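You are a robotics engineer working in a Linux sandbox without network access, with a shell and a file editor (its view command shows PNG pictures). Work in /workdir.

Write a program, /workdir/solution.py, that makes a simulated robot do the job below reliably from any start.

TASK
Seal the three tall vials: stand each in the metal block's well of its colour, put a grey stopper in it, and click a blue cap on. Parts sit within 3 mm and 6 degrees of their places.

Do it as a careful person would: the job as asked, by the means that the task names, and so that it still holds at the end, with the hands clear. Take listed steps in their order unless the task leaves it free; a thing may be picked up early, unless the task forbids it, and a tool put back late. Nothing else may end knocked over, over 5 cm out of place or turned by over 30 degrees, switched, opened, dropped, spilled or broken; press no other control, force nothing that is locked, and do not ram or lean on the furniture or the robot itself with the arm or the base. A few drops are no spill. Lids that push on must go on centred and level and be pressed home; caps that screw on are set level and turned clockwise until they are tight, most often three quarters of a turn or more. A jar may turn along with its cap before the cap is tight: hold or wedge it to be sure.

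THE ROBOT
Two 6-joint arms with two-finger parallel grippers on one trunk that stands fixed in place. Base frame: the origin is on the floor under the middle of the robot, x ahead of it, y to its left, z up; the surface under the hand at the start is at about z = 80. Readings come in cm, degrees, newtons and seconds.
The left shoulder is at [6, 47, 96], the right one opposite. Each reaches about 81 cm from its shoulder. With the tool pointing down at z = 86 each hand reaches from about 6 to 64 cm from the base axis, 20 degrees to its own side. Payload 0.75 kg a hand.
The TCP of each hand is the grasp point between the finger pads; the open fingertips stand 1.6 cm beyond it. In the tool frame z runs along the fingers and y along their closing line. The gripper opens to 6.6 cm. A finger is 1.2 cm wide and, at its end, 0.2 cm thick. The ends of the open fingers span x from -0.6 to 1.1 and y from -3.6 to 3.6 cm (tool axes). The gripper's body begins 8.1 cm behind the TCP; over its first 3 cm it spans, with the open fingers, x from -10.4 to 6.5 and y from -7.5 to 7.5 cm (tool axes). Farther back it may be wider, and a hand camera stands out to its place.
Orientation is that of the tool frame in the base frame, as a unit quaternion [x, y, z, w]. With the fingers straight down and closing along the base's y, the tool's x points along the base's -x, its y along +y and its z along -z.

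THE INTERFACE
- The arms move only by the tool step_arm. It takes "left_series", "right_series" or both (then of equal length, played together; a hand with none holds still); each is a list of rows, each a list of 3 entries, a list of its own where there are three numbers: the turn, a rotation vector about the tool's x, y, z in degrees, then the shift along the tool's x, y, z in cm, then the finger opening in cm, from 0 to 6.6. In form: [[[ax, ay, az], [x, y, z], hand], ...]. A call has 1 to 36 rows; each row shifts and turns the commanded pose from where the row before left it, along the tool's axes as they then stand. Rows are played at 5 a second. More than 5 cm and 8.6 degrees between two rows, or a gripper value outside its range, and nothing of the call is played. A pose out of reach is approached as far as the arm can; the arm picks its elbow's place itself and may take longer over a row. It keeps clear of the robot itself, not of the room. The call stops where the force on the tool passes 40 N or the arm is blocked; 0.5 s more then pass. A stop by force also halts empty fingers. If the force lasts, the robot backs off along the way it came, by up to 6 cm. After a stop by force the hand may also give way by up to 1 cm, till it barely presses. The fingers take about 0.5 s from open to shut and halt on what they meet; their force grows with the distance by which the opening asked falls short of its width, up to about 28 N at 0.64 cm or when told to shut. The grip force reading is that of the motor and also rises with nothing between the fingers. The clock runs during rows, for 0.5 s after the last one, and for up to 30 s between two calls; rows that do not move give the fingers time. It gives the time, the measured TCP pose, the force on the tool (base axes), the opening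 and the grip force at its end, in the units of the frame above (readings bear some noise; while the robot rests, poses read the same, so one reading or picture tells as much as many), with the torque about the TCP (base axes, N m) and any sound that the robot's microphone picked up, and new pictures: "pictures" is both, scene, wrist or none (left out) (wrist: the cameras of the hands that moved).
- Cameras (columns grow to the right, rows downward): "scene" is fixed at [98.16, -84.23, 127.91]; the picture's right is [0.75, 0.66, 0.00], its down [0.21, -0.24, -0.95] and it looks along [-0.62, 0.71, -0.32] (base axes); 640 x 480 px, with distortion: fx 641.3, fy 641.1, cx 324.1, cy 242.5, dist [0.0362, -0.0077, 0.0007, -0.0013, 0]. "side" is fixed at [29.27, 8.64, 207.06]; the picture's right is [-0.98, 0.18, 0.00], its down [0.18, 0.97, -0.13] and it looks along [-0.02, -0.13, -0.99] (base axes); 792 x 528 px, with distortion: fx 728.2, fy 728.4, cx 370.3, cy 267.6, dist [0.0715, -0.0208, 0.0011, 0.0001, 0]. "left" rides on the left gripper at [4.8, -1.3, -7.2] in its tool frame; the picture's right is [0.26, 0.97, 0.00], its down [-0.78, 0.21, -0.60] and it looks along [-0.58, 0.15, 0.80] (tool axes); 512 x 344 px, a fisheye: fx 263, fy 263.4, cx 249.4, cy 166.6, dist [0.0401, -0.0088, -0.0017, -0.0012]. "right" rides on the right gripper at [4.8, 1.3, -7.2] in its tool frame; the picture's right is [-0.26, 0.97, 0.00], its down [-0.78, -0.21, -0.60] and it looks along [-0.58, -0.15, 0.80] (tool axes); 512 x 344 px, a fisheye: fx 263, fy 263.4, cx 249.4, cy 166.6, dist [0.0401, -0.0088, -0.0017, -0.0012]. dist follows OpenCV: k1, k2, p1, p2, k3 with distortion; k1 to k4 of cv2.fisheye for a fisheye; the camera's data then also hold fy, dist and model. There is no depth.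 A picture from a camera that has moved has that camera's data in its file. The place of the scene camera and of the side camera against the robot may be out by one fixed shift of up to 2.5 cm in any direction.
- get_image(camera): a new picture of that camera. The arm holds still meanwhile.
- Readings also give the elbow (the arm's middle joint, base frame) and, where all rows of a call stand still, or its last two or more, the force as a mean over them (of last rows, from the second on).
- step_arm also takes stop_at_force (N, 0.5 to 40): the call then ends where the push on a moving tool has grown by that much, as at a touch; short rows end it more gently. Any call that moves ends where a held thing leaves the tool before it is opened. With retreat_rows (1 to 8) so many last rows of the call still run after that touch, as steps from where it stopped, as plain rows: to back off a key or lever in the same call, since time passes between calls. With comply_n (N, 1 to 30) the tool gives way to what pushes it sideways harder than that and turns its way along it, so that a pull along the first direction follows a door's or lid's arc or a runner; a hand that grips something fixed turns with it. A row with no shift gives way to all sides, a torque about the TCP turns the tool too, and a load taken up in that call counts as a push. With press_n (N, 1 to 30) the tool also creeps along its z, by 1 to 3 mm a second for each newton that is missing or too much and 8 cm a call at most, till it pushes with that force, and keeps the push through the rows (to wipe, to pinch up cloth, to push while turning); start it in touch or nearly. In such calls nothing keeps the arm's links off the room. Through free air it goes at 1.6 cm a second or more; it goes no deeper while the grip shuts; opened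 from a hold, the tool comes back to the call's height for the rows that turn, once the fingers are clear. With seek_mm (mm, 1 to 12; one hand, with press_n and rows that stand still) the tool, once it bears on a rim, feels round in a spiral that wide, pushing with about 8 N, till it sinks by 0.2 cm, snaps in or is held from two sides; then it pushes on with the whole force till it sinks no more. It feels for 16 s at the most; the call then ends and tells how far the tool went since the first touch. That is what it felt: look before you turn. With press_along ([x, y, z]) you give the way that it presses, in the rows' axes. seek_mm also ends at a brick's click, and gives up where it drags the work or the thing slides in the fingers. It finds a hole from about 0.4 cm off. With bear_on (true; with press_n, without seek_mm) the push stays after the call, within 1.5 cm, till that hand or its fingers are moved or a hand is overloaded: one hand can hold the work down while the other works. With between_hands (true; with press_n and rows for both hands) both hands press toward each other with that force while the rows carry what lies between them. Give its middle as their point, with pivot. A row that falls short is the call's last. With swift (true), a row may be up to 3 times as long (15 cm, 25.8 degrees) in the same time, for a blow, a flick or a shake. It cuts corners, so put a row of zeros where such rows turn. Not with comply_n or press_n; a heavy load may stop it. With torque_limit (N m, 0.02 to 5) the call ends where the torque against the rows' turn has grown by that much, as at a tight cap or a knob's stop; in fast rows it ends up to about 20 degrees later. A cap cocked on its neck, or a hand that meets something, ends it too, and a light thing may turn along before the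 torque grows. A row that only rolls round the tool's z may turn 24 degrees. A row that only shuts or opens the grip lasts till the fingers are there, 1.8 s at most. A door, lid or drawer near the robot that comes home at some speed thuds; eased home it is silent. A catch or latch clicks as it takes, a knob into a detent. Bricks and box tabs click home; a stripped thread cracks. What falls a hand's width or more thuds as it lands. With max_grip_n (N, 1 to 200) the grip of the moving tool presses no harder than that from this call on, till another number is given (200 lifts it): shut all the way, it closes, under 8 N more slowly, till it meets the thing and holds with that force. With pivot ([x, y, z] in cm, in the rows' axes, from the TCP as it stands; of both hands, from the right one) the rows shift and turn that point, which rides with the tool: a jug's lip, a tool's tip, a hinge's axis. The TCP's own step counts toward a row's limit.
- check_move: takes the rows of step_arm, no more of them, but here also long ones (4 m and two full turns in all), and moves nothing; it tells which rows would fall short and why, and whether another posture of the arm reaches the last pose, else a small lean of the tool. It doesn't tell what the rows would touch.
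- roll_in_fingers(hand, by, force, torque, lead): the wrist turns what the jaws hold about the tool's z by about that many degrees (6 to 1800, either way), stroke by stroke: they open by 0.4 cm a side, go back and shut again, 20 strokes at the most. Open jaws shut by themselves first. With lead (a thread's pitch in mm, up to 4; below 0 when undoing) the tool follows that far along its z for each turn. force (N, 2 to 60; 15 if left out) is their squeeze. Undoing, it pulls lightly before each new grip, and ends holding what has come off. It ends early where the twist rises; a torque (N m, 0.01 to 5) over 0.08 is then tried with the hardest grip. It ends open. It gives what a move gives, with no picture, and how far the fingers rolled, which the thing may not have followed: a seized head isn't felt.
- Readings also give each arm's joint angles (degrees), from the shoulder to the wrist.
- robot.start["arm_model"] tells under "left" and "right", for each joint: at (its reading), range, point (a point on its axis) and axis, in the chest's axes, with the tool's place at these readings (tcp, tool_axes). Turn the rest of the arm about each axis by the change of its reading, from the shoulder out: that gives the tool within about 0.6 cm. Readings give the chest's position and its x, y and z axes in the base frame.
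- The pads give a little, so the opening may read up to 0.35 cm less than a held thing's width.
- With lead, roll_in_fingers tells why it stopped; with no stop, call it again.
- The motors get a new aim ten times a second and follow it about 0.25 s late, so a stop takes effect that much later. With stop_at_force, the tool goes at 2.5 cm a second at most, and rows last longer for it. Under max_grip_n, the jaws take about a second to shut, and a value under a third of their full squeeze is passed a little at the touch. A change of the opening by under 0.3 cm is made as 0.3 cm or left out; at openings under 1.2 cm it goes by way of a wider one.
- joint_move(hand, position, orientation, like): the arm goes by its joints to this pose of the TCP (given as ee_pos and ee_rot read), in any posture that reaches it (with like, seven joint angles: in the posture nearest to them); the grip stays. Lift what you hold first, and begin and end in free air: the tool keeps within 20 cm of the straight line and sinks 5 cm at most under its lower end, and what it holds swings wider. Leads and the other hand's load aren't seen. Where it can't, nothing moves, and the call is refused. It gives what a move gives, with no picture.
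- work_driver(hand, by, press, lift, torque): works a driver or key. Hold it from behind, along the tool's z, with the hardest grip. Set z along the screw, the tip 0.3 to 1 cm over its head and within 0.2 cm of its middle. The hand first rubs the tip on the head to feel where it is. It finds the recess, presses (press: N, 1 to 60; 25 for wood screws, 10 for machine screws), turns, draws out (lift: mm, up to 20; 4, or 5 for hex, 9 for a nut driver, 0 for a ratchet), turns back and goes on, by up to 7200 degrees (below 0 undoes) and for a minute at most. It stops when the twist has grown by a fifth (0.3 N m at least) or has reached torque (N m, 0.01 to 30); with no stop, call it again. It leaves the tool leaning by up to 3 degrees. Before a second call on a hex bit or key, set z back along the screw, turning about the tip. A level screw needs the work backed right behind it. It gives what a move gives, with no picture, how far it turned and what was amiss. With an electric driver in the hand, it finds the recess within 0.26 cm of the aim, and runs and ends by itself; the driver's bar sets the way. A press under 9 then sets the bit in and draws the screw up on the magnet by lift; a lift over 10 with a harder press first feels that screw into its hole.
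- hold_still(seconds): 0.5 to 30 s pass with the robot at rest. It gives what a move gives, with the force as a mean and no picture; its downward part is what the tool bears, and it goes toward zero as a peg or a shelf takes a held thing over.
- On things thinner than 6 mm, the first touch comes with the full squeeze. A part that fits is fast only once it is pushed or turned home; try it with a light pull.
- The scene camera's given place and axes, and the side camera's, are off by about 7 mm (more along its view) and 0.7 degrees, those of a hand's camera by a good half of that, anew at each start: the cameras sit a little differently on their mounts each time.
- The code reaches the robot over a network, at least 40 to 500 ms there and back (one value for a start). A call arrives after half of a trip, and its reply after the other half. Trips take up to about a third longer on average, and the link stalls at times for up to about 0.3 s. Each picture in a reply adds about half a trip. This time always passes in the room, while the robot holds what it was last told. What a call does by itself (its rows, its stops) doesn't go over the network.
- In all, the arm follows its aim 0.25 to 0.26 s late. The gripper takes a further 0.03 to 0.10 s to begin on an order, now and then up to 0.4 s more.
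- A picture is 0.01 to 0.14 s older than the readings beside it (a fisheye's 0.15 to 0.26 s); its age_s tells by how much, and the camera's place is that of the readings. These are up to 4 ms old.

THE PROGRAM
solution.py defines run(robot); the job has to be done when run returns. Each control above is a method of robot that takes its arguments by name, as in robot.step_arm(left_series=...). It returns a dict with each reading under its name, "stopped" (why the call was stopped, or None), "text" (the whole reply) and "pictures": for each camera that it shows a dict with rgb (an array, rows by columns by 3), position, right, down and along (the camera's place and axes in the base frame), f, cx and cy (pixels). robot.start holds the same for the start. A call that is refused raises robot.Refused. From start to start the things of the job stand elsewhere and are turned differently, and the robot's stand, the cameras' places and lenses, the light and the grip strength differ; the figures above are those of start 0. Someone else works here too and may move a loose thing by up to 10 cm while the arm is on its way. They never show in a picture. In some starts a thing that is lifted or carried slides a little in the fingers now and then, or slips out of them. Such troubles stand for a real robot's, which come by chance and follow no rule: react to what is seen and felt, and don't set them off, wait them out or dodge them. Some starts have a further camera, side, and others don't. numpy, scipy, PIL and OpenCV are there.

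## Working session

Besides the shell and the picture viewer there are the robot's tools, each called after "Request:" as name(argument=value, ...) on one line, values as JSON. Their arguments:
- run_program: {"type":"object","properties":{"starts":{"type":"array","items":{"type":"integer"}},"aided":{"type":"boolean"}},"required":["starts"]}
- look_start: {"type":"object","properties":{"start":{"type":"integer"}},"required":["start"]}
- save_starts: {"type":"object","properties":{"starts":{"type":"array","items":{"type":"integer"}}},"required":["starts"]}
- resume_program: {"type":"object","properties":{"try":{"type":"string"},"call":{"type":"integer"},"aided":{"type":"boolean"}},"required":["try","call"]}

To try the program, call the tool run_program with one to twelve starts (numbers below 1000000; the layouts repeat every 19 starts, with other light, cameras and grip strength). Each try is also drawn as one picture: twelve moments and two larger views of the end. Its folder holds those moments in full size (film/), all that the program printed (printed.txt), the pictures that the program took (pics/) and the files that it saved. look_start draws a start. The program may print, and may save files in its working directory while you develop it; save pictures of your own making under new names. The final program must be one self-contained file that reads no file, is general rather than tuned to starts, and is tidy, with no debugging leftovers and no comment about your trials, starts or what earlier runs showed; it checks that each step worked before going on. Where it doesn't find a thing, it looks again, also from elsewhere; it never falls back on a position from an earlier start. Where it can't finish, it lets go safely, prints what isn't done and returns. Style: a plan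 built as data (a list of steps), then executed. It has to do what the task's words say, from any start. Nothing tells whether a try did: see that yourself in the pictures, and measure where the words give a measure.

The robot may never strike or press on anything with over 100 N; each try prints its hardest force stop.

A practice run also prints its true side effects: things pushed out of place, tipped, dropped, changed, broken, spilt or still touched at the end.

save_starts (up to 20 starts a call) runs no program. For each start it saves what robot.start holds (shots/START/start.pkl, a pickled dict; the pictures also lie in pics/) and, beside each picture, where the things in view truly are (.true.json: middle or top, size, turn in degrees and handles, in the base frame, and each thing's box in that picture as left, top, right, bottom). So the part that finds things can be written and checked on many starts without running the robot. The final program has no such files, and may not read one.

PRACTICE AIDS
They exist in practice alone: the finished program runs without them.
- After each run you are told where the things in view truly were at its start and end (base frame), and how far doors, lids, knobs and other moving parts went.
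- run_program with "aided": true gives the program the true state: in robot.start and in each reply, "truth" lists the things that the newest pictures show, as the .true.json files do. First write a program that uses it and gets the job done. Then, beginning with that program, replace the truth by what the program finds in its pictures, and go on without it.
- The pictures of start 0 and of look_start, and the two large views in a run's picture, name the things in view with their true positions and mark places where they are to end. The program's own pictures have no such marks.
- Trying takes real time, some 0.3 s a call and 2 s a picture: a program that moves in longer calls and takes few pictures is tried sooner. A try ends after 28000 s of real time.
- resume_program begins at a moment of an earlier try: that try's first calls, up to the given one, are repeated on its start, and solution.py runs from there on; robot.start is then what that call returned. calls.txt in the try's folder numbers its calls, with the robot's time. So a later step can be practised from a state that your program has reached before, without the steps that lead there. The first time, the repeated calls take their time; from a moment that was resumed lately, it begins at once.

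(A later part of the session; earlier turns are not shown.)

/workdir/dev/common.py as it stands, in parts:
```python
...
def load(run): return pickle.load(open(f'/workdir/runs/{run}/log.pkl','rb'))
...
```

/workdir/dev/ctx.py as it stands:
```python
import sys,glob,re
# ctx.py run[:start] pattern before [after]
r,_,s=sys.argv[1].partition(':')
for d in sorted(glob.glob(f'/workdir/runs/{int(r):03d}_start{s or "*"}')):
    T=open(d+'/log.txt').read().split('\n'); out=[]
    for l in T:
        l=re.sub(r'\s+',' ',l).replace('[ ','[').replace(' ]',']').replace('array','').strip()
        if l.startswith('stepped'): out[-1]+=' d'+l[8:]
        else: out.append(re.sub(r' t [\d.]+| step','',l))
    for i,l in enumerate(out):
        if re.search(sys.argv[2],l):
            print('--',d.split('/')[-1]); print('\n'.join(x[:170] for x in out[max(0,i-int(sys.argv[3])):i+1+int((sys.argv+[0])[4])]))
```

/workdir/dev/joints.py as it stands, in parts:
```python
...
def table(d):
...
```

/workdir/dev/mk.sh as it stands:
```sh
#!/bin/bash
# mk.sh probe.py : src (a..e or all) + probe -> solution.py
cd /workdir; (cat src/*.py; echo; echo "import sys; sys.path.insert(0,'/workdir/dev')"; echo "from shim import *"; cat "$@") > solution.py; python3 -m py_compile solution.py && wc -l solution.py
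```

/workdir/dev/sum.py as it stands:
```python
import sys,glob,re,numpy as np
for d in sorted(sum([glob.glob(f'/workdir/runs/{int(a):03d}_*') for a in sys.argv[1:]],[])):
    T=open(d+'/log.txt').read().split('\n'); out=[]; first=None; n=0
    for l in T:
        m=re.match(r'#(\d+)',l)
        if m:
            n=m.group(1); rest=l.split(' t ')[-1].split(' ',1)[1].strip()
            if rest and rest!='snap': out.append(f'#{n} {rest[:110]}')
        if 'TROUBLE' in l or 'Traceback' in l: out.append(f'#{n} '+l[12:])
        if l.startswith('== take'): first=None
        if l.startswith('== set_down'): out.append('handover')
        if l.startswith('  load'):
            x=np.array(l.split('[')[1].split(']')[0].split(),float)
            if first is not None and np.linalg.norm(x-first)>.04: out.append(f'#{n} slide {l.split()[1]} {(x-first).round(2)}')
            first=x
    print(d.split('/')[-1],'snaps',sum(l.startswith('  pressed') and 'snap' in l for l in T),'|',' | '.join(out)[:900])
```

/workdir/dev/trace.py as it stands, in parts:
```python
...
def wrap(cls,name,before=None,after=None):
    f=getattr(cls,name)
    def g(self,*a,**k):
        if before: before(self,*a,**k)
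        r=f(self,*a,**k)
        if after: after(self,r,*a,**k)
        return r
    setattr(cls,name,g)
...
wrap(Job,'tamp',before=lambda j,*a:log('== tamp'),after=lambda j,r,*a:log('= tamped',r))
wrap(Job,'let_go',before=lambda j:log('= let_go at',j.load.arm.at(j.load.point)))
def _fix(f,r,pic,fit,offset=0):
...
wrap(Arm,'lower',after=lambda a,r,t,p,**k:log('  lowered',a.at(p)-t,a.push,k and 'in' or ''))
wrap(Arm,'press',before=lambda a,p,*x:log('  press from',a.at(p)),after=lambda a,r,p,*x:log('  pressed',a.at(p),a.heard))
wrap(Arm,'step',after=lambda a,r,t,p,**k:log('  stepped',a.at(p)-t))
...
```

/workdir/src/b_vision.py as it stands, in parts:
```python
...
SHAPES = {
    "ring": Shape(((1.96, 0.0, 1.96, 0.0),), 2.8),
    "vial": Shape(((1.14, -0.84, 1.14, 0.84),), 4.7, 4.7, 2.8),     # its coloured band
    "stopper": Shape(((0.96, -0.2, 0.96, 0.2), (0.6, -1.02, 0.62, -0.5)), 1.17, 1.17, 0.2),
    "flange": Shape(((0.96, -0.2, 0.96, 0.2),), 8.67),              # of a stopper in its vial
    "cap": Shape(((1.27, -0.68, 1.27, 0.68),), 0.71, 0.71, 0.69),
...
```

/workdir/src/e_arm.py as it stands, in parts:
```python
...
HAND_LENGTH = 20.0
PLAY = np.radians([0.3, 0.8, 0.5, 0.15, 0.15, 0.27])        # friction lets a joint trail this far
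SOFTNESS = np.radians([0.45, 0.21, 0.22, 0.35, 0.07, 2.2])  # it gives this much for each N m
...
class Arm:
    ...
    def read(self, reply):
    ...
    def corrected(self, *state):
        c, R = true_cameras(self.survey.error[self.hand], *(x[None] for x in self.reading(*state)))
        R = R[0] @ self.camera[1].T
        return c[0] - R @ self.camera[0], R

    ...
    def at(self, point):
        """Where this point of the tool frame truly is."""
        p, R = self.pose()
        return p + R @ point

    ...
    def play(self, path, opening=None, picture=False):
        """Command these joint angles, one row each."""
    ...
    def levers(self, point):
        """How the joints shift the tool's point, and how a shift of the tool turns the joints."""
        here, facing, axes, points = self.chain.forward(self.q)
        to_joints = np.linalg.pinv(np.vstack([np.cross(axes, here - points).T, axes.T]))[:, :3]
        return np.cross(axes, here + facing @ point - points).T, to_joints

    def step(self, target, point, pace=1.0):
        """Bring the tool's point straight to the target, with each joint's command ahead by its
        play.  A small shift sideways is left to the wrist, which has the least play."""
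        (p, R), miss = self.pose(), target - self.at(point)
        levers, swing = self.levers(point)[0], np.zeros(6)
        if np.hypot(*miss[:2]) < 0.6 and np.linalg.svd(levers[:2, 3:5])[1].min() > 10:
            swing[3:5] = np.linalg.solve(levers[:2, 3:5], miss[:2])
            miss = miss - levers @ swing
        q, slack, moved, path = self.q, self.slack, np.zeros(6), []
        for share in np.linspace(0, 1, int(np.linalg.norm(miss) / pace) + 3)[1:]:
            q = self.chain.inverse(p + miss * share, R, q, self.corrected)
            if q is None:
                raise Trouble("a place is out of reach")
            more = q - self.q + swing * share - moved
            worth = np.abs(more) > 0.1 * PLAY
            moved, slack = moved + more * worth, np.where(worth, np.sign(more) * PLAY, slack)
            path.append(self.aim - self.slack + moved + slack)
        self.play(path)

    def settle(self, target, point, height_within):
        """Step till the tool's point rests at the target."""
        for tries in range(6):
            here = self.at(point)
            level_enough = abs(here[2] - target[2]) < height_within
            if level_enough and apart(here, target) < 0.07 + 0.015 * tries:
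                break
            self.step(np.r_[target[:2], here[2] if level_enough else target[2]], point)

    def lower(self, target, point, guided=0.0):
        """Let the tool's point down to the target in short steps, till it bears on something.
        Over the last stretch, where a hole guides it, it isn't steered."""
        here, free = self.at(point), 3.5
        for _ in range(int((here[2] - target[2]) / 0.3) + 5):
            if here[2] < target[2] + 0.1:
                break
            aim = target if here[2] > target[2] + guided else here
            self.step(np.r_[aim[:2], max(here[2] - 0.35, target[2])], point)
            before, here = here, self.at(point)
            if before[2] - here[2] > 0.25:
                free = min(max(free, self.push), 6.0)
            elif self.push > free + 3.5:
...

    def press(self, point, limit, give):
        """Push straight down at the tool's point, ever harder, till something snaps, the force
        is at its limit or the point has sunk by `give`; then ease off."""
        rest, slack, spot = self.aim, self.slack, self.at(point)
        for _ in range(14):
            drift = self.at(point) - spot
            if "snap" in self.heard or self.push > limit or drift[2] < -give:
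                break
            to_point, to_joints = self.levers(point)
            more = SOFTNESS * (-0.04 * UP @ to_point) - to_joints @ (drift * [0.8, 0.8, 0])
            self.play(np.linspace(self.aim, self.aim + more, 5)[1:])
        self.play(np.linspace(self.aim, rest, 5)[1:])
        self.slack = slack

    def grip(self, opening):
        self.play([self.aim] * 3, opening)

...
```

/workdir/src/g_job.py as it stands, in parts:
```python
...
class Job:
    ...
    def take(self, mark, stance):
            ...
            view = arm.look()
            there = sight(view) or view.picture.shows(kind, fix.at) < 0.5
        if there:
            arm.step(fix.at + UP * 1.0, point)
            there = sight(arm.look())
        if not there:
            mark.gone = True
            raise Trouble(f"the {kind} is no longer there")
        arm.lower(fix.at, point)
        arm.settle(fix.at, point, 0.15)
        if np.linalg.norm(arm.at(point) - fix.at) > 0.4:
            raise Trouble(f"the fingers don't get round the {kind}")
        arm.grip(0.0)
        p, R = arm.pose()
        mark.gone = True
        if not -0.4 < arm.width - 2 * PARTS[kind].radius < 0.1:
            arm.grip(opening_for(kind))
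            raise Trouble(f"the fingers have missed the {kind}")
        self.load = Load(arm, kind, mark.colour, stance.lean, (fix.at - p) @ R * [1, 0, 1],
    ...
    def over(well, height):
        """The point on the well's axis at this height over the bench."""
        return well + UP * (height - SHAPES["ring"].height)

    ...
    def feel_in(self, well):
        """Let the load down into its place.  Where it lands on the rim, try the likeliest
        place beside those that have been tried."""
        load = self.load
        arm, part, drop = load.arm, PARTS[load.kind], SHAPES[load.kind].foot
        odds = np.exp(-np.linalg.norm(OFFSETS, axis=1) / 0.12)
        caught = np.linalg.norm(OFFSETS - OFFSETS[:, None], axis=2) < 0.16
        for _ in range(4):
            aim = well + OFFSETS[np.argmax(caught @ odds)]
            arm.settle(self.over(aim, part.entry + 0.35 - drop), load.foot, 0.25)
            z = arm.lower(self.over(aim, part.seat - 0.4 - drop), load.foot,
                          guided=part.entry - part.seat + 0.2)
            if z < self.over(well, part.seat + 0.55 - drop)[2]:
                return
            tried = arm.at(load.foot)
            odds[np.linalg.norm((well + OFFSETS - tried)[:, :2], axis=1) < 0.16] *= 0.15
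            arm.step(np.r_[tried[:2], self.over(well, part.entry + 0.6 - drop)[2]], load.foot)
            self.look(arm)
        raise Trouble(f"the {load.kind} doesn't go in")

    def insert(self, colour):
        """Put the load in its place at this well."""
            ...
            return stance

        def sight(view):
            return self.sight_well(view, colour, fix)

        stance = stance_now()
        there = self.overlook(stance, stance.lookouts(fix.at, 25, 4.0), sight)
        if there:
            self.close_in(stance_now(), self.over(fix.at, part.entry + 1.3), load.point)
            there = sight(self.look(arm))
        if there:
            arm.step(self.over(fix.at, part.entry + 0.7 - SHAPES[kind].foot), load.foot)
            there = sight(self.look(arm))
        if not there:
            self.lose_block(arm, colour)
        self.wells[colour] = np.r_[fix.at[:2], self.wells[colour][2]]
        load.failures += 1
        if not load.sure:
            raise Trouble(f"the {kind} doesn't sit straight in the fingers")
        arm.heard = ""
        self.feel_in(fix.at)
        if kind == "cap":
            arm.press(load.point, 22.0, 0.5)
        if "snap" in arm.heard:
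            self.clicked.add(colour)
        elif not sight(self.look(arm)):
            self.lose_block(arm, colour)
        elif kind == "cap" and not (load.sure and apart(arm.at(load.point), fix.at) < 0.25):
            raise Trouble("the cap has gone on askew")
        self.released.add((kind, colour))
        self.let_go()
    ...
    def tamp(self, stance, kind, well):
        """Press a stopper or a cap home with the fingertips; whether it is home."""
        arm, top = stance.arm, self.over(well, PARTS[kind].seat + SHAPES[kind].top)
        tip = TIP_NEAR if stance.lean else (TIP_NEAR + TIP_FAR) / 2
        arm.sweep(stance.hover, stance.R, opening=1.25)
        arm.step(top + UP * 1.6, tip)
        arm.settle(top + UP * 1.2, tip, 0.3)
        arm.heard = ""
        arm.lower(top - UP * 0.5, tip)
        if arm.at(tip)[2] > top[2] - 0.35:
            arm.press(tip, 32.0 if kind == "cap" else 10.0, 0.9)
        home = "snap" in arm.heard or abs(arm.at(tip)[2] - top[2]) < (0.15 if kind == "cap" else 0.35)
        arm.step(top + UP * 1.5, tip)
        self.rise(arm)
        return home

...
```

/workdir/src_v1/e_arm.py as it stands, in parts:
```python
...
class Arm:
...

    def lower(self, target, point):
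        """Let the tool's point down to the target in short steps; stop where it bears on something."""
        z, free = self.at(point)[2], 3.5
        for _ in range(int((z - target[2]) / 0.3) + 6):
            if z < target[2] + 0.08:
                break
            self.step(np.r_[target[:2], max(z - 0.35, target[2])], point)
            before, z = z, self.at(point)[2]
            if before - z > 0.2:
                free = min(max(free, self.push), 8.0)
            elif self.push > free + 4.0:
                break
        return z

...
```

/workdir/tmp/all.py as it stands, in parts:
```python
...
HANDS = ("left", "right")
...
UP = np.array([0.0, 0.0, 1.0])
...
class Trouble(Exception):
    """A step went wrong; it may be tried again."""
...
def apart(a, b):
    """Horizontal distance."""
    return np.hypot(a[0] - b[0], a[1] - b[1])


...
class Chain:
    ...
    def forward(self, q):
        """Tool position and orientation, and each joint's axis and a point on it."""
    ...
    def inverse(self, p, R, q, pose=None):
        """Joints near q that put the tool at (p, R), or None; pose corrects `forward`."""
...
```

```bash
cd /workdir && python3 dev/joints.py 18 15 left 65 73 | cut -d'l' -f1; python3 dev/joints.py 18 18 left 146 154 | cut -d'l' -f1; cat > tmp/play5.py <<'E'
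import sys; sys.path.insert(0,'/workdir/dev')
from joints import *
D=sorted(sum([glob.glob(f'/workdir/runs/{int(a):03d}_*') for a in sys.argv[1:]],[])); TT=list(map(table,D))
P=np.array([.3,.8,.5,.15,.15,.27]); O=[]
for k,T in enumerate(TT):
    for h in HANDS:
        r=T[h]; s=np.zeros(6)
        for a,b in zip(r,r[1:]):
            path=np.degrees(np.vstack([a['qc'],b['path']])); dc=path[-1]-path[0]; dq=np.degrees(b['q']-a['q'])
            sim=s
            for x in np.diff(path,axis=0): sim=np.clip(sim+x,-P,P)
            if b['rows']<=3 and .02<abs(dc).max()<4 and b['F'][2]<4.6 and b['p'][2]>82.6 and abs(b['w']-a['w'])<.1: O.append(np.r_[dc,dq,s/P,sim/P,k])
            s=sim
O=np.array(O)
for j in range(6):
    dc,dq,s0,s1=O[:,j],O[:,6+j],O[:,12+j],O[:,18+j]; sg=np.sign(dc); lost=(dc-dq)*sg
    rev=(s0*s1<-.9); cont=(s0*s1>.9)&(abs(dc)>.02); still=abs(dc)<.012
    f=lambda m,v:f'n {m.sum()} {np.percentile(v[m],[10,50,90])}' if m.sum() else '-'
    print(j+1,'rev lost',f(rev,lost),'| cont lost',f(cont,lost),'| still',f(still,dq*np.sign(s0)),'| per start',np.array([np.median(lost[rev&(O[:,24]==k)]) if (rev&(O[:,24]==k)).any() else 0 for k in range(len(D))]))
E
python3 tmp/play5.py 18
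```

```text
65 2 dc [ 0.    0.33  0.18  0.33 -0.03  0.  ] dq [0.02 0.36 0.34 0.44 0.06 0.06] 
66 2 dc [ 0.    0.46  0.24 -0.83 -1.1   0.  ] dq [-0.07  0.41  0.02 -0.55 -1.25 -0.64] 
67 2 dc [0.   0.33 0.16 0.68 0.38 0.  ] dq [0.05 0.43 0.21 0.41 0.22 0.47] 
68 2 dc [ 0.    0.   -0.   -0.59 -0.64  0.  ] dq [ 0.03  0.    0.03  0.02 -0.15 -0.4 ] 
69 2 dc [ 0.   -0.   -0.   -0.39 -0.22 -0.  ] dq [ 0.03  0.11  0.08 -0.99 -0.05  0.51] 
70 2 dc [-0.   -1.78 -1.09  0.75 -0.08  0.  ] dq [-0.   -0.72 -0.54  1.23 -0.46 -0.4 ] 
71 2 dc [-0.    2.19  1.3  -0.93  0.98  0.  ] dq [ 0.02  1.07  0.46 -0.64  0.84 -0.33] 
72 2 dc [ 0.   -2.04 -1.21 -0.22 -0.4   0.  ] dq [-0.07 -0.69 -0.35 -0.12 -0.18 -0.25] 
73 2 dc [-0.    1.85  1.13  0.54  0.4  -0.  ] dq [ 0.02  0.43  0.55 -0.13  0.04  0.75] 
146 2 dc [ 0.    0.46  0.26 -0.55 -0.53  0.  ] dq [-0.02  0.34  0.39 -0.46 -0.7   0.01] 
147 2 dc [ 0.    0.47  0.25  0.55 -0.75  0.  ] dq [-0.03  0.51  0.16  0.22 -0.87 -0.07] 
148 2 dc [ 0.    0.46  0.23  0.08 -0.41  0.  ] dq [ 0.12  0.4   0.22  0.27 -0.46 -0.06] 
149 2 dc [-0.   -0.   -0.   -0.71  0.4   0.  ] dq [-0.1   0.17  0.15 -0.45  0.34 -0.06] 
150 2 dc [ 0.    0.    0.    0.54 -0.91 -0.  ] dq [ 0.    0.11  0.1   0.31 -0.81  0.19] 
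151 2 dc [ 0.   -1.89 -1.14 -0.39  0.67  0.  ] dq [ 0.05 -1.25 -0.31 -0.34  0.16  0.03] 
152 2 dc [-0.    2.38  1.4   0.43 -0.45 -0.  ] dq [-0.04  1.63  0.38  0.46 -0.15 -0.1 ] 
153 2 dc [ 0.   -2.21 -1.29 -0.52  0.78  0.  ] dq [ 0.08 -1.32 -0.51 -0.5   0.73  0.27] 
154 2 dc [-0.    2.23  1.32  0.41 -0.72 -0.  ] dq [-0.05  1.27  0.6   0.28 -0.57 -0.1 ] 
1 rev lost n 4 [0.19 0.31 0.48] | cont lost n 10 [0.01 0.08 0.21] | still n 604 [-0.04  0.    0.04] | per start [0.   0.54 0.28 0.25]
2 rev lost n 75 [1.13 1.55 1.94] | cont lost n 448 [-0.21  0.02  0.21] | still n 87 [-0.05  0.04  0.16] | per start [1.61 1.46 1.48 1.59]
3 rev lost n 95 [0.37 0.83 1.67] | cont lost n 445 [-0.34  0.02  0.41] | still n 70 [-0.1   0.06  0.29] | per start [0.79 0.59 1.12 0.82]
4 rev lost n 308 [-0.1   0.22  0.47] | cont lost n 191 [-0.34 -0.04  0.21] | still n 98 [-0.11 -0.    0.13] | per start [0.22 0.22 0.22 0.21]
5 rev lost n 145 [-0.16  0.28  0.68] | cont lost n 464 [-0.4   0.    0.37] | still n 2 [-0.07  0.05  0.17] | per start [0.26 0.16 0.35 0.29]
6 rev lost n 49 [0.17 0.43 0.66] | cont lost n 218 [-0.27  0.02  0.23] | still n 350 [-0.12  0.01  0.18] | per start [0.49 0.37 0.45 0.33]
```

```bash
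cd /workdir && cat > tmp/j6.py <<'E'
import sys; sys.path.insert(0,'/workdir/dev')
from joints import *
d='/workdir/runs/018_start15'; T=table(d)['left']; L=pickle.load(open(d+'/log.pkl','rb'))
for a,b in zip(T,T[1:]):
    if 65<=b['n']<=73:
        ra,rb=L[a['n']][2],L[b['n']][2]
        print(b['n'],'dc',np.degrees(b['qc']-a['qc']),'read',(np.array(rb['left_joint angles'])-ra['left_joint angles']),rb['left_ee_rot'])
print(rb['left_joint angles'],np.degrees(b['q'])); print(L[68][1]); print(L[68][2]['text'])
E
python3 tmp/j6.py
```

```text
65 dc [ 0.    0.33  0.18  0.33 -0.03  0.  ] read [ 0.   0.5  0.   0.2  0.5  0.1 -0.1] [0.427, 0.889, -0.059, 0.156]
66 dc [ 0.    0.46  0.24 -0.83 -1.1   0.  ] read [ 0.   0.4  0.   0.1 -0.8 -1.2 -0.2] [0.434, 0.884, -0.058, 0.164]
67 dc [0.   0.33 0.16 0.68 0.38 0.  ] read [0.  0.3 0.  0.3 0.6 0.1 0.1] [0.429, 0.888, -0.058, 0.156]
68 dc [ 0.    0.   -0.   -0.59 -0.64  0.  ] read [ 0.   0.1  0.   0.   0.1 -0.2 -0.4] [0.432, 0.886, -0.058, 0.157]
69 dc [ 0.   -0.   -0.   -0.39 -0.22 -0.  ] read [ 0.   0.1  0.   0.  -0.9  0.   0.4] [0.434, 0.885, -0.053, 0.158]
70 dc [-0.   -1.78 -1.09  0.75 -0.08  0.  ] read [ 0.  -0.7  0.  -0.6  1.3 -0.4 -0.5] [0.429, 0.885, -0.065, 0.169]
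71 dc [-0.    2.19  1.3  -0.93  0.98  0.  ] read [ 0.   1.   0.   0.5 -0.7  0.8 -0.3] [0.437, 0.885, -0.053, 0.152]
72 dc [ 0.   -2.04 -1.21 -0.22 -0.4   0.  ] read [-0.1 -0.7  0.  -0.3 -0.4 -0.2  0.1] [0.438, 0.882, -0.056, 0.162]
73 dc [-0.    1.85  1.13  0.54  0.4  -0.  ] read [0.1 0.5 0.  0.5 0.1 0.1 0.5] [0.434, 0.886, -0.053, 0.154]
[49.1, 16.1, 0.0, 112.2, -2.3, 33.1, -1.5] [-14.92 -45.34 130.75  -0.61  93.37  -3.66]
{'left_series': [[[-0.25443, -0.461082, 0.371835], [-0.16102042848660153, 0.08814474709276833, -0.000850057199055478], 3.8], [[-0.082195, -0.165467, 0.120917], [-0.05771312203205931, 0.028583923444685026, -0.00010639724419411544], 3.8]], 'pictures': 'none'}
clock: 128.4
left_ee_pos: [35.19, 13.84, 85.94]
left_ee_rot: [0.432, 0.886, -0.058, 0.157]
left_contact_force: [0.1, -0.1, 2.1]
left_moment: [0.05, 0.06, 0.02]
left_width: 3.81
left_grip_force: 0.1
left_joint angles: [49.1, 15.9, 0.0, 112.1, -1.7, 32.8, -1.7]
left_elbow: [15.08, 36.5, 123.21]
right_ee_pos: [18.23, -49.97, 103.87]
right_ee_rot: [0.117, 0.993, 0.007, -0.002]
right_contact_force: [2.4, 0.6, 2.4]
right_moment: [0.01, -0.06, -0.09]
right_width: 6.59
right_grip_force: 0.2
right_joint angles: [-14.8, -45.4, 0.0, 130.6, 0.7, 95.2, -1.4]
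right_elbow: [-10.6, -42.6, 121.3]
left joints allow a turn about the tool's z of: [170.0, -170.0]
chest position: [0.0, 0.0, 95.97]
chest axes: [[1.0, 0.0, 0.0], [0.0, 1.0, 0.0], [0.0, 0.0, 1.0]]
```

```bash
cd /workdir && python3 - <<'E'
s=open('src/e_arm.py').read()
s=s.replace("PLAY = np.radians([0.3, 0.8, 0.5, 0.15, 0.15, 0.27])        # friction","PLAY = np.radians([0.27, 0.75, 0.42, 0.12, 0.14, 0.22])     # friction")
a=s.index("    def step(self"); b=s.index("    def press(self")
s=s[:a]+'''    def step(self, target, point, pace=1.0):
        """Shift the tool, unturned, so that its point comes to the target, allowing for play."""
        miss = target - self.at(point)
        to_point, to_joints = self.levers(point)
        shift = miss.copy()
        for _ in range(40):
            ahead = self.slack + to_joints @ shift
            shift += 0.7 * (miss - to_point @ (ahead - np.clip(ahead, -PLAY, PLAY)))
        (p, R), path = self.corrected(*self.chain.forward(self.aim)), [self.aim]
        for share in np.linspace(0, 1, int(np.linalg.norm(shift) / pace) + 3)[1:]:
            path.append(self.chain.inverse(p + shift * share, R, path[-1], self.corrected))
            if path[-1] is None:
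                raise Trouble("a place is out of reach")
        self.play(path[1:])

    def lower(self, target, point, guided=0.0):
        """Let the tool's point down to the target in short steps, till it bears on something.
        Over the last stretch, where a hole guides it, it isn't steered."""
        here, free = self.at(point), 3.5
        for _ in range(int((here[2] - target[2]) / 0.3) + 5):
            way = target - here
            if way[2] > -0.12:
                break
            steer = 0.8 if -way[2] > guided and apart(here, target) > 0.06 else 0.0
            self.step(here + way * [steer, steer, 1 / np.ceil(-way[2] / 0.4)], point)
            before, here = here, self.at(point)
            if before[2] - here[2] > 0.25:
                free = min(max(free, self.push), 6.0)
            elif self.push > free + 3.5:
                break
        return here[2]

    def settle(self, target, point, tolerance):
        """Come down to the target, from above again as long as it is missed."""
        for tries in range(4):
            if tries:
                self.step(target + UP * 1.0, point)
            self.lower(target, point)
            if apart(self.at(point), target) < tolerance * (1 + tries / 4):
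                break

'''+s[b:]
open('src/e_arm.py','w').write(s)
s=open('src/g_job.py').read()
s=s.replace('''        arm.lower(fix.at, point)
        arm.settle(fix.at, point, 0.15)
''','''        arm.settle(fix.at, point, 0.2)
''')
s=s.replace("arm.settle(self.over(aim, part.entry + 0.35 - drop), load.foot, 0.25)","arm.settle(self.over(aim, part.entry + 0.2 - drop), load.foot, 0.11)")
s=s.replace("self.over(well, part.entry + 0.6 - drop)[2]]","self.over(well, part.entry + 1.0 - drop)[2]]")
s=s.replace("self.over(fix.at, part.entry + 1.3), load.point)","self.over(fix.at, part.entry + 1.7), load.point)")
s=s.replace("part.entry + 0.7 - SHAPES[kind].foot","part.entry + 1.0 - SHAPES[kind].foot")
s=s.replace('''        arm.step(top + UP * 1.6, tip)
        arm.settle(top + UP * 1.2, tip, 0.3)
''','''        arm.step(top + UP * 2.0, tip)
        arm.settle(top + UP * 1.0, tip, 0.2)
''')
open('src/g_job.py','w').write(s)
E
sed -i 's/np.linalg.norm(x-first)>.04/np.linalg.norm(x-first)>.16/' dev/sum.py
python3 dev/ctx.py 18 "askew" 22 | cut -c1-150; python3 dev/ctx.py 18 "to sit in" 19 22| cut -c1-150
```

```text
-- 018_start17
load cap [0.33 0. 1.09] seen [0.33 0.01 1.09] at [43.04 2.94 90.14] axis [0.01 0. 1.] w 2.47 at-true (([-0.16, -0.16, 0.04]), 1)
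fix ring [43.13 3.02 82.88] fit-fix [-0.05 -0.01 0.13] 0.86 0.86 0.20 fix-true (([-0.17, -0.18, 0.08]), 0)
fix vial [43.14 3.02 82.89] fit-fix [-0.07 0.03 0.28] 0.62 0.62 0.22 fix-true (([-0.26, -0.18, 0.09]), 0)
#362 l 2 [43.33, 3.41, 91.21] F [-9.1, 10.7, -0.4] w 2.47 33.5 d[-0.02 0.2 -0.03]
#363 l 2 [43.37, 3.22, 91.2] F [-3.8, 4.3, 0.1] w 2.47 33.2 d[0.02 -0.01 -0.01]
settled [0.02 -0.01 0.05]
#364 l 2 [43.49, 3.06, 91.18] F [3.2, -3.1, 2.3] w 2.47 32.9 d[0.15 -0.19 0.33]
#365 l 2 [43.24, 3.32, 90.76] F [1.8, -1.5, 1.9] w 2.47 32.7 d[-0.12 0.1 -0.07]
#366 l 2 [43.34, 3.18, 90.61] F [-1.2, 0.7, 2.8] w 2.47 32.9 d[-0.01 -0.05 0.2]
#367 l 2 [43.51, 3.17, 90.33] F [2.2, -3.5, 3.2] w 2.47 33.1 d[0.16 -0.07 0.07]
#368 l 2 [43.55, 3.13, 90.15] F [3.1, -3.2, 5.3] w 2.47 32.9 d[0.04 -0.05 0.17]
#369 l 2 [43.6, 3.03, 90.13] F [5.8, -6.8, 9.0] w 2.47 32.7 d[0.05 -0.11 0.33]
lowered [0.26 -0.22 0.83] 9.0 in
press from [43.4 2.8 89.02]
#370 l 4 [43.55, 3.04, 89.75] F [2.6, -2.9, 8.9] w 2.47 33.1
#371 l 4 [43.57, 3.13, 89.62] F [-3.7, 5.0, 9.8] w 2.47 33.0
#372 l 4 [43.54, 3.06, 89.72] F [0.3, 0.0, 5.3] w 2.47 32.4
pressed [43.34 2.83 88.61]
#373 l 2 P [43.55, 3.05, 89.74] F [-0.5, 0.0, 5.5] w 2.47 32.8
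load cap [0.3 0. 1.21] seen [0.3 0.02 1.21] at [43.39 2.8 88.53] axis [-0. 0. 1.] w 2.47 at-true (([-0.11, -0.2 , -0.07]), 6)
fix ring [43.13 3.02 82.9] fit-fix [-0.05 -0.01 0.08] 0.78 0.78 0.12 fix-true (([-0.17, -0.18, 0.1]), 0)
fix vial [43.14 3. 82.93] fit-fix [-0.1 -0.06 0.42] 0.63 0.63 0.40 fix-true (([-0.26, -0.1 , 0.13]), 1)
!!! TROUBLE the cap has gone on askew
-- 018_start18
#288 r 2 [35.77, 2.73, 91.44] F [-5.2, -11.3, -0.2] w 1.74 25.7 d[-0.06 -0.09 -0.23]
#289 r 2 [35.9, 2.95, 91.47] F [-2.2, -3.7, 0.1] w 1.74 26.2 d[0.09 0.15 0.03]
#290 r 2 [35.77, 2.82, 91.29] F [2.6, 4.4, 2.6] w 1.74 26.3 d[-0.06 0.01 -0.18]
settled [-0.06 0.01 -0.2]
#291 r 2 [35.89, 2.92, 91.32] F [2.4, 3.4, 2.7] w 1.74 25.8 d[0.08 0.12 0.38]
#292 r 2 [35.78, 2.75, 90.89] F [-2.8, -8.0, 0.0] w 1.74 25.7 d[-0.05 -0.08 -0.08]
#293 r 2 [35.82, 2.82, 90.67] F [-1.7, -2.5, 2.4] w 1.74 26.1 d[0.04 0.07 0.13]
#294 r 2 [35.91, 2.9, 90.41] F [3.0, 4.1, 5.1] w 1.74 25.7 d[0.11 0.09 0.09]
#295 r 2 [36.08, 2.98, 90.39] F [4.0, 9.1, 9.4] w 1.74 26.1 d[0.21 0.09 0.32]
lowered [0.31 0.16 0.47] 9.4 in
#296 r 2 P [36.07, 2.97, 90.38] F [5.7, 9.0, 9.8] w 1.74 25.9
load stopper [0.42 -0. 1.31] seen [0.42 -0.03 1.31] at [36.12 3.03 88.8] axis [0.01 0.03 1.] w 1.74 at-true (([0.12, 0.23, -0.07]), 2)
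fix ring [35.77 2.83 82.9] fit-fix [-0.03 0.02 -0.01] 0.80 0.80 0.09 fix-true (([0.13, 0.07, 0.1]), 0)
= let_go at [36.12 3.03 88.8]
#297 r 3 [36.07, 2.83, 90.39] F [-3.3, -7.1, -0.2] w 3.44 0.0
#298 r 3 [35.82, 2.79, 91.12] F [0.5, 0.6, -6.0] w 3.44 0.1 d[-0.28 -0.02 -0.46]
#299 r 3 [35.76, 2.73, 92.65] F [-0.1, 0.0, -3.7] w 3.44 0.0 d[0.01 -0.02 0.11]
#300 r 2 P [35.77, 2.71, 92.74] F [-0.1, 0.0, -5.2] w 3.44 0.0
#301 r 2 [35.77, 2.74, 93.38] F [-0.4, -0.8, -5.1] w 3.44 0.1 d[-0. 0.04 -0.07]
!!! TROUBLE the stopper isn't seen to sit in its place
=== bring stopper yellow
== make_good stopper yellow
= overlook left lean 0 twist 10 cost 0.1
#302 r 21 [18.44, -50.63, 103.85] F [3.3, 1.6, 3.3] w 3.44 0.0
#303 l 24 [33.05, 5.26, 94.16] F [-6.6, 8.6, -1.5] w 6.59 0.2
#304 l 2 P [33.04, 5.24, 94.17] F [-6.2, 7.3, -1.7] w 6.59 0.1
fix ring [35.68 2.82 82.85] fit-fix [-0.04 0.03 0.12] 0.82 0.82 0.15 fix-true (([0.04, 0.06, 0.05]), 0)
fix vial [35.69 2.8 82.86] fit-fix [-0.05 0.03 0.17] 0.67 0.67 0.25 fix-true (([-0.01, 0.1 , 0.06]), 0)
== tamp
#305 l 2 [35.7, 2.39, 94.27] F [-8.0, 9.3, -2.1] w 1.22 0.1
#306 l 4 [35.86, 2.42, 92.0] F [-0.1, -1.6, 3.0] w 1.22 0.0 d[0.02 0.01 -0.18]
settled [0.02 0.01 0.22]
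#307 l 2 [35.9, 2.36, 91.66] F [0.2, -0.1, 3.1] w 1.22 0.0 d[0.06 -0.05 0.01]
#308 l 2 [35.86, 2.45, 91.26] F [1.3, -0.9, 3.0] w 1.22 0.0 d[0.02 0.05 -0.05]
#309 l 2 [35.85, 2.49, 90.81] F [1.1, -0.6, 3.4] w 1.22 0.0 d[0.01 0.09 -0.1]
#310 l 2 [35.77, 2.36, 90.58] F [-1.2, 1.7, 1.7] w 1.22 0.0 d[-0.08 -0.05 0.12]
#311 l 2 [35.93, 2.22, 90.54] F [3.2, -6.1, 9.2] w 1.22 0.0 d[0.09 -0.2 0.31]
lowered [0.09 -0.2 0.46] 9.2
press from [35.78 2.6 88.89]
#312 l 4 [35.93, 2.29, 90.52] F [2.2, -7.4, 11.9] w 1.22 0.0
#313 l 4 [35.89, 2.37, 90.52] F [-4.4, 5.8, 5.0] w 1.22 0.2
pressed [35.75 2.75 88.87]
```

```bash
cd /workdir && python3 - <<'E'
s=open('src/e_arm.py').read()
s=s.replace('''    def lower(self, target, point, guided=0.0):
        """Let the tool's point down to the target in short steps, till it bears on something.
        Over the last stretch, where a hole guides it, it isn't steered."""
''','''    def lower(self, target, point):
        """Let the tool's point down to the target in short steps, till it bears on something."""
''').replace("steer = 0.8 if -way[2] > guided and apart(here, target) > 0.06 else 0.0","steer = 0.8 if apart(here, target) > 0.06 else 0.0")
a=s.index("    def press(self"); b=s.index("    def grip(self")
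s=s[:a]+'''    def press(self, target, point, limit):
        """Push the tool's point straight down, ever harder, till something snaps, the force is
        at its limit or the point is at the target; then ease off."""
        rest, slack = self.aim, self.slack
        for _ in range(14):
            way = target - self.at(point)
            if "snap" in self.heard or self.push > limit or way[2] > 0:
                break
            to_point, to_joints = self.levers(point)
            more = SOFTNESS * (-0.04 * UP @ to_point) + to_joints @ (way * [0.8, 0.8, 0])
            self.play(np.linspace(self.aim, self.aim + more, 5)[1:])
        self.play(np.linspace(self.aim, rest, 5)[1:])
        self.slack = slack

'''+s[b:]
open('src/e_arm.py','w').write(s)
s=open('src/g_job.py').read()
s=s.replace('''            z = arm.lower(self.over(aim, part.seat - 0.4 - drop), load.foot,
                          guided=part.entry - part.seat + 0.2)
''','''            z = arm.lower(self.over(aim, part.seat - 0.4 - drop), load.foot)
''')
s=s.replace("arm.press(load.point, 22.0, 0.5)","arm.press(self.over(fix.at, part.seat - 0.45), load.point, 22.0)")
s=s.replace('''        if arm.at(tip)[2] > top[2] - 0.35:
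            arm.press(tip, 32.0 if kind == "cap" else 10.0, 0.9)
''','''        arm.press(top - UP * 0.4, tip, 32.0 if kind == "cap" else 9.0)
''')
open('src/g_job.py','w').write(s)
s=open('dev/trace.py').read()
s=s.replace("before=lambda a,p,*x:log('  press from',a.at(p)),after=lambda a,r,p,*x:log('  pressed',a.at(p),a.heard)","before=lambda a,t,p,*x:log('  press from',a.at(p)-t),after=lambda a,r,t,p,*x:log('  pressed',a.at(p)-t,a.heard)")
s=s.replace("wrap(Job,'let_go'","wrap(Job,'feel_in',before=lambda j,w:log('= feel_in',j.load.kind))\nwrap(Job,'let_go'")
open('dev/trace.py','w').write(s)
E
dev/mk.sh dev/trace.py
```

```text
1603 solution.py
```

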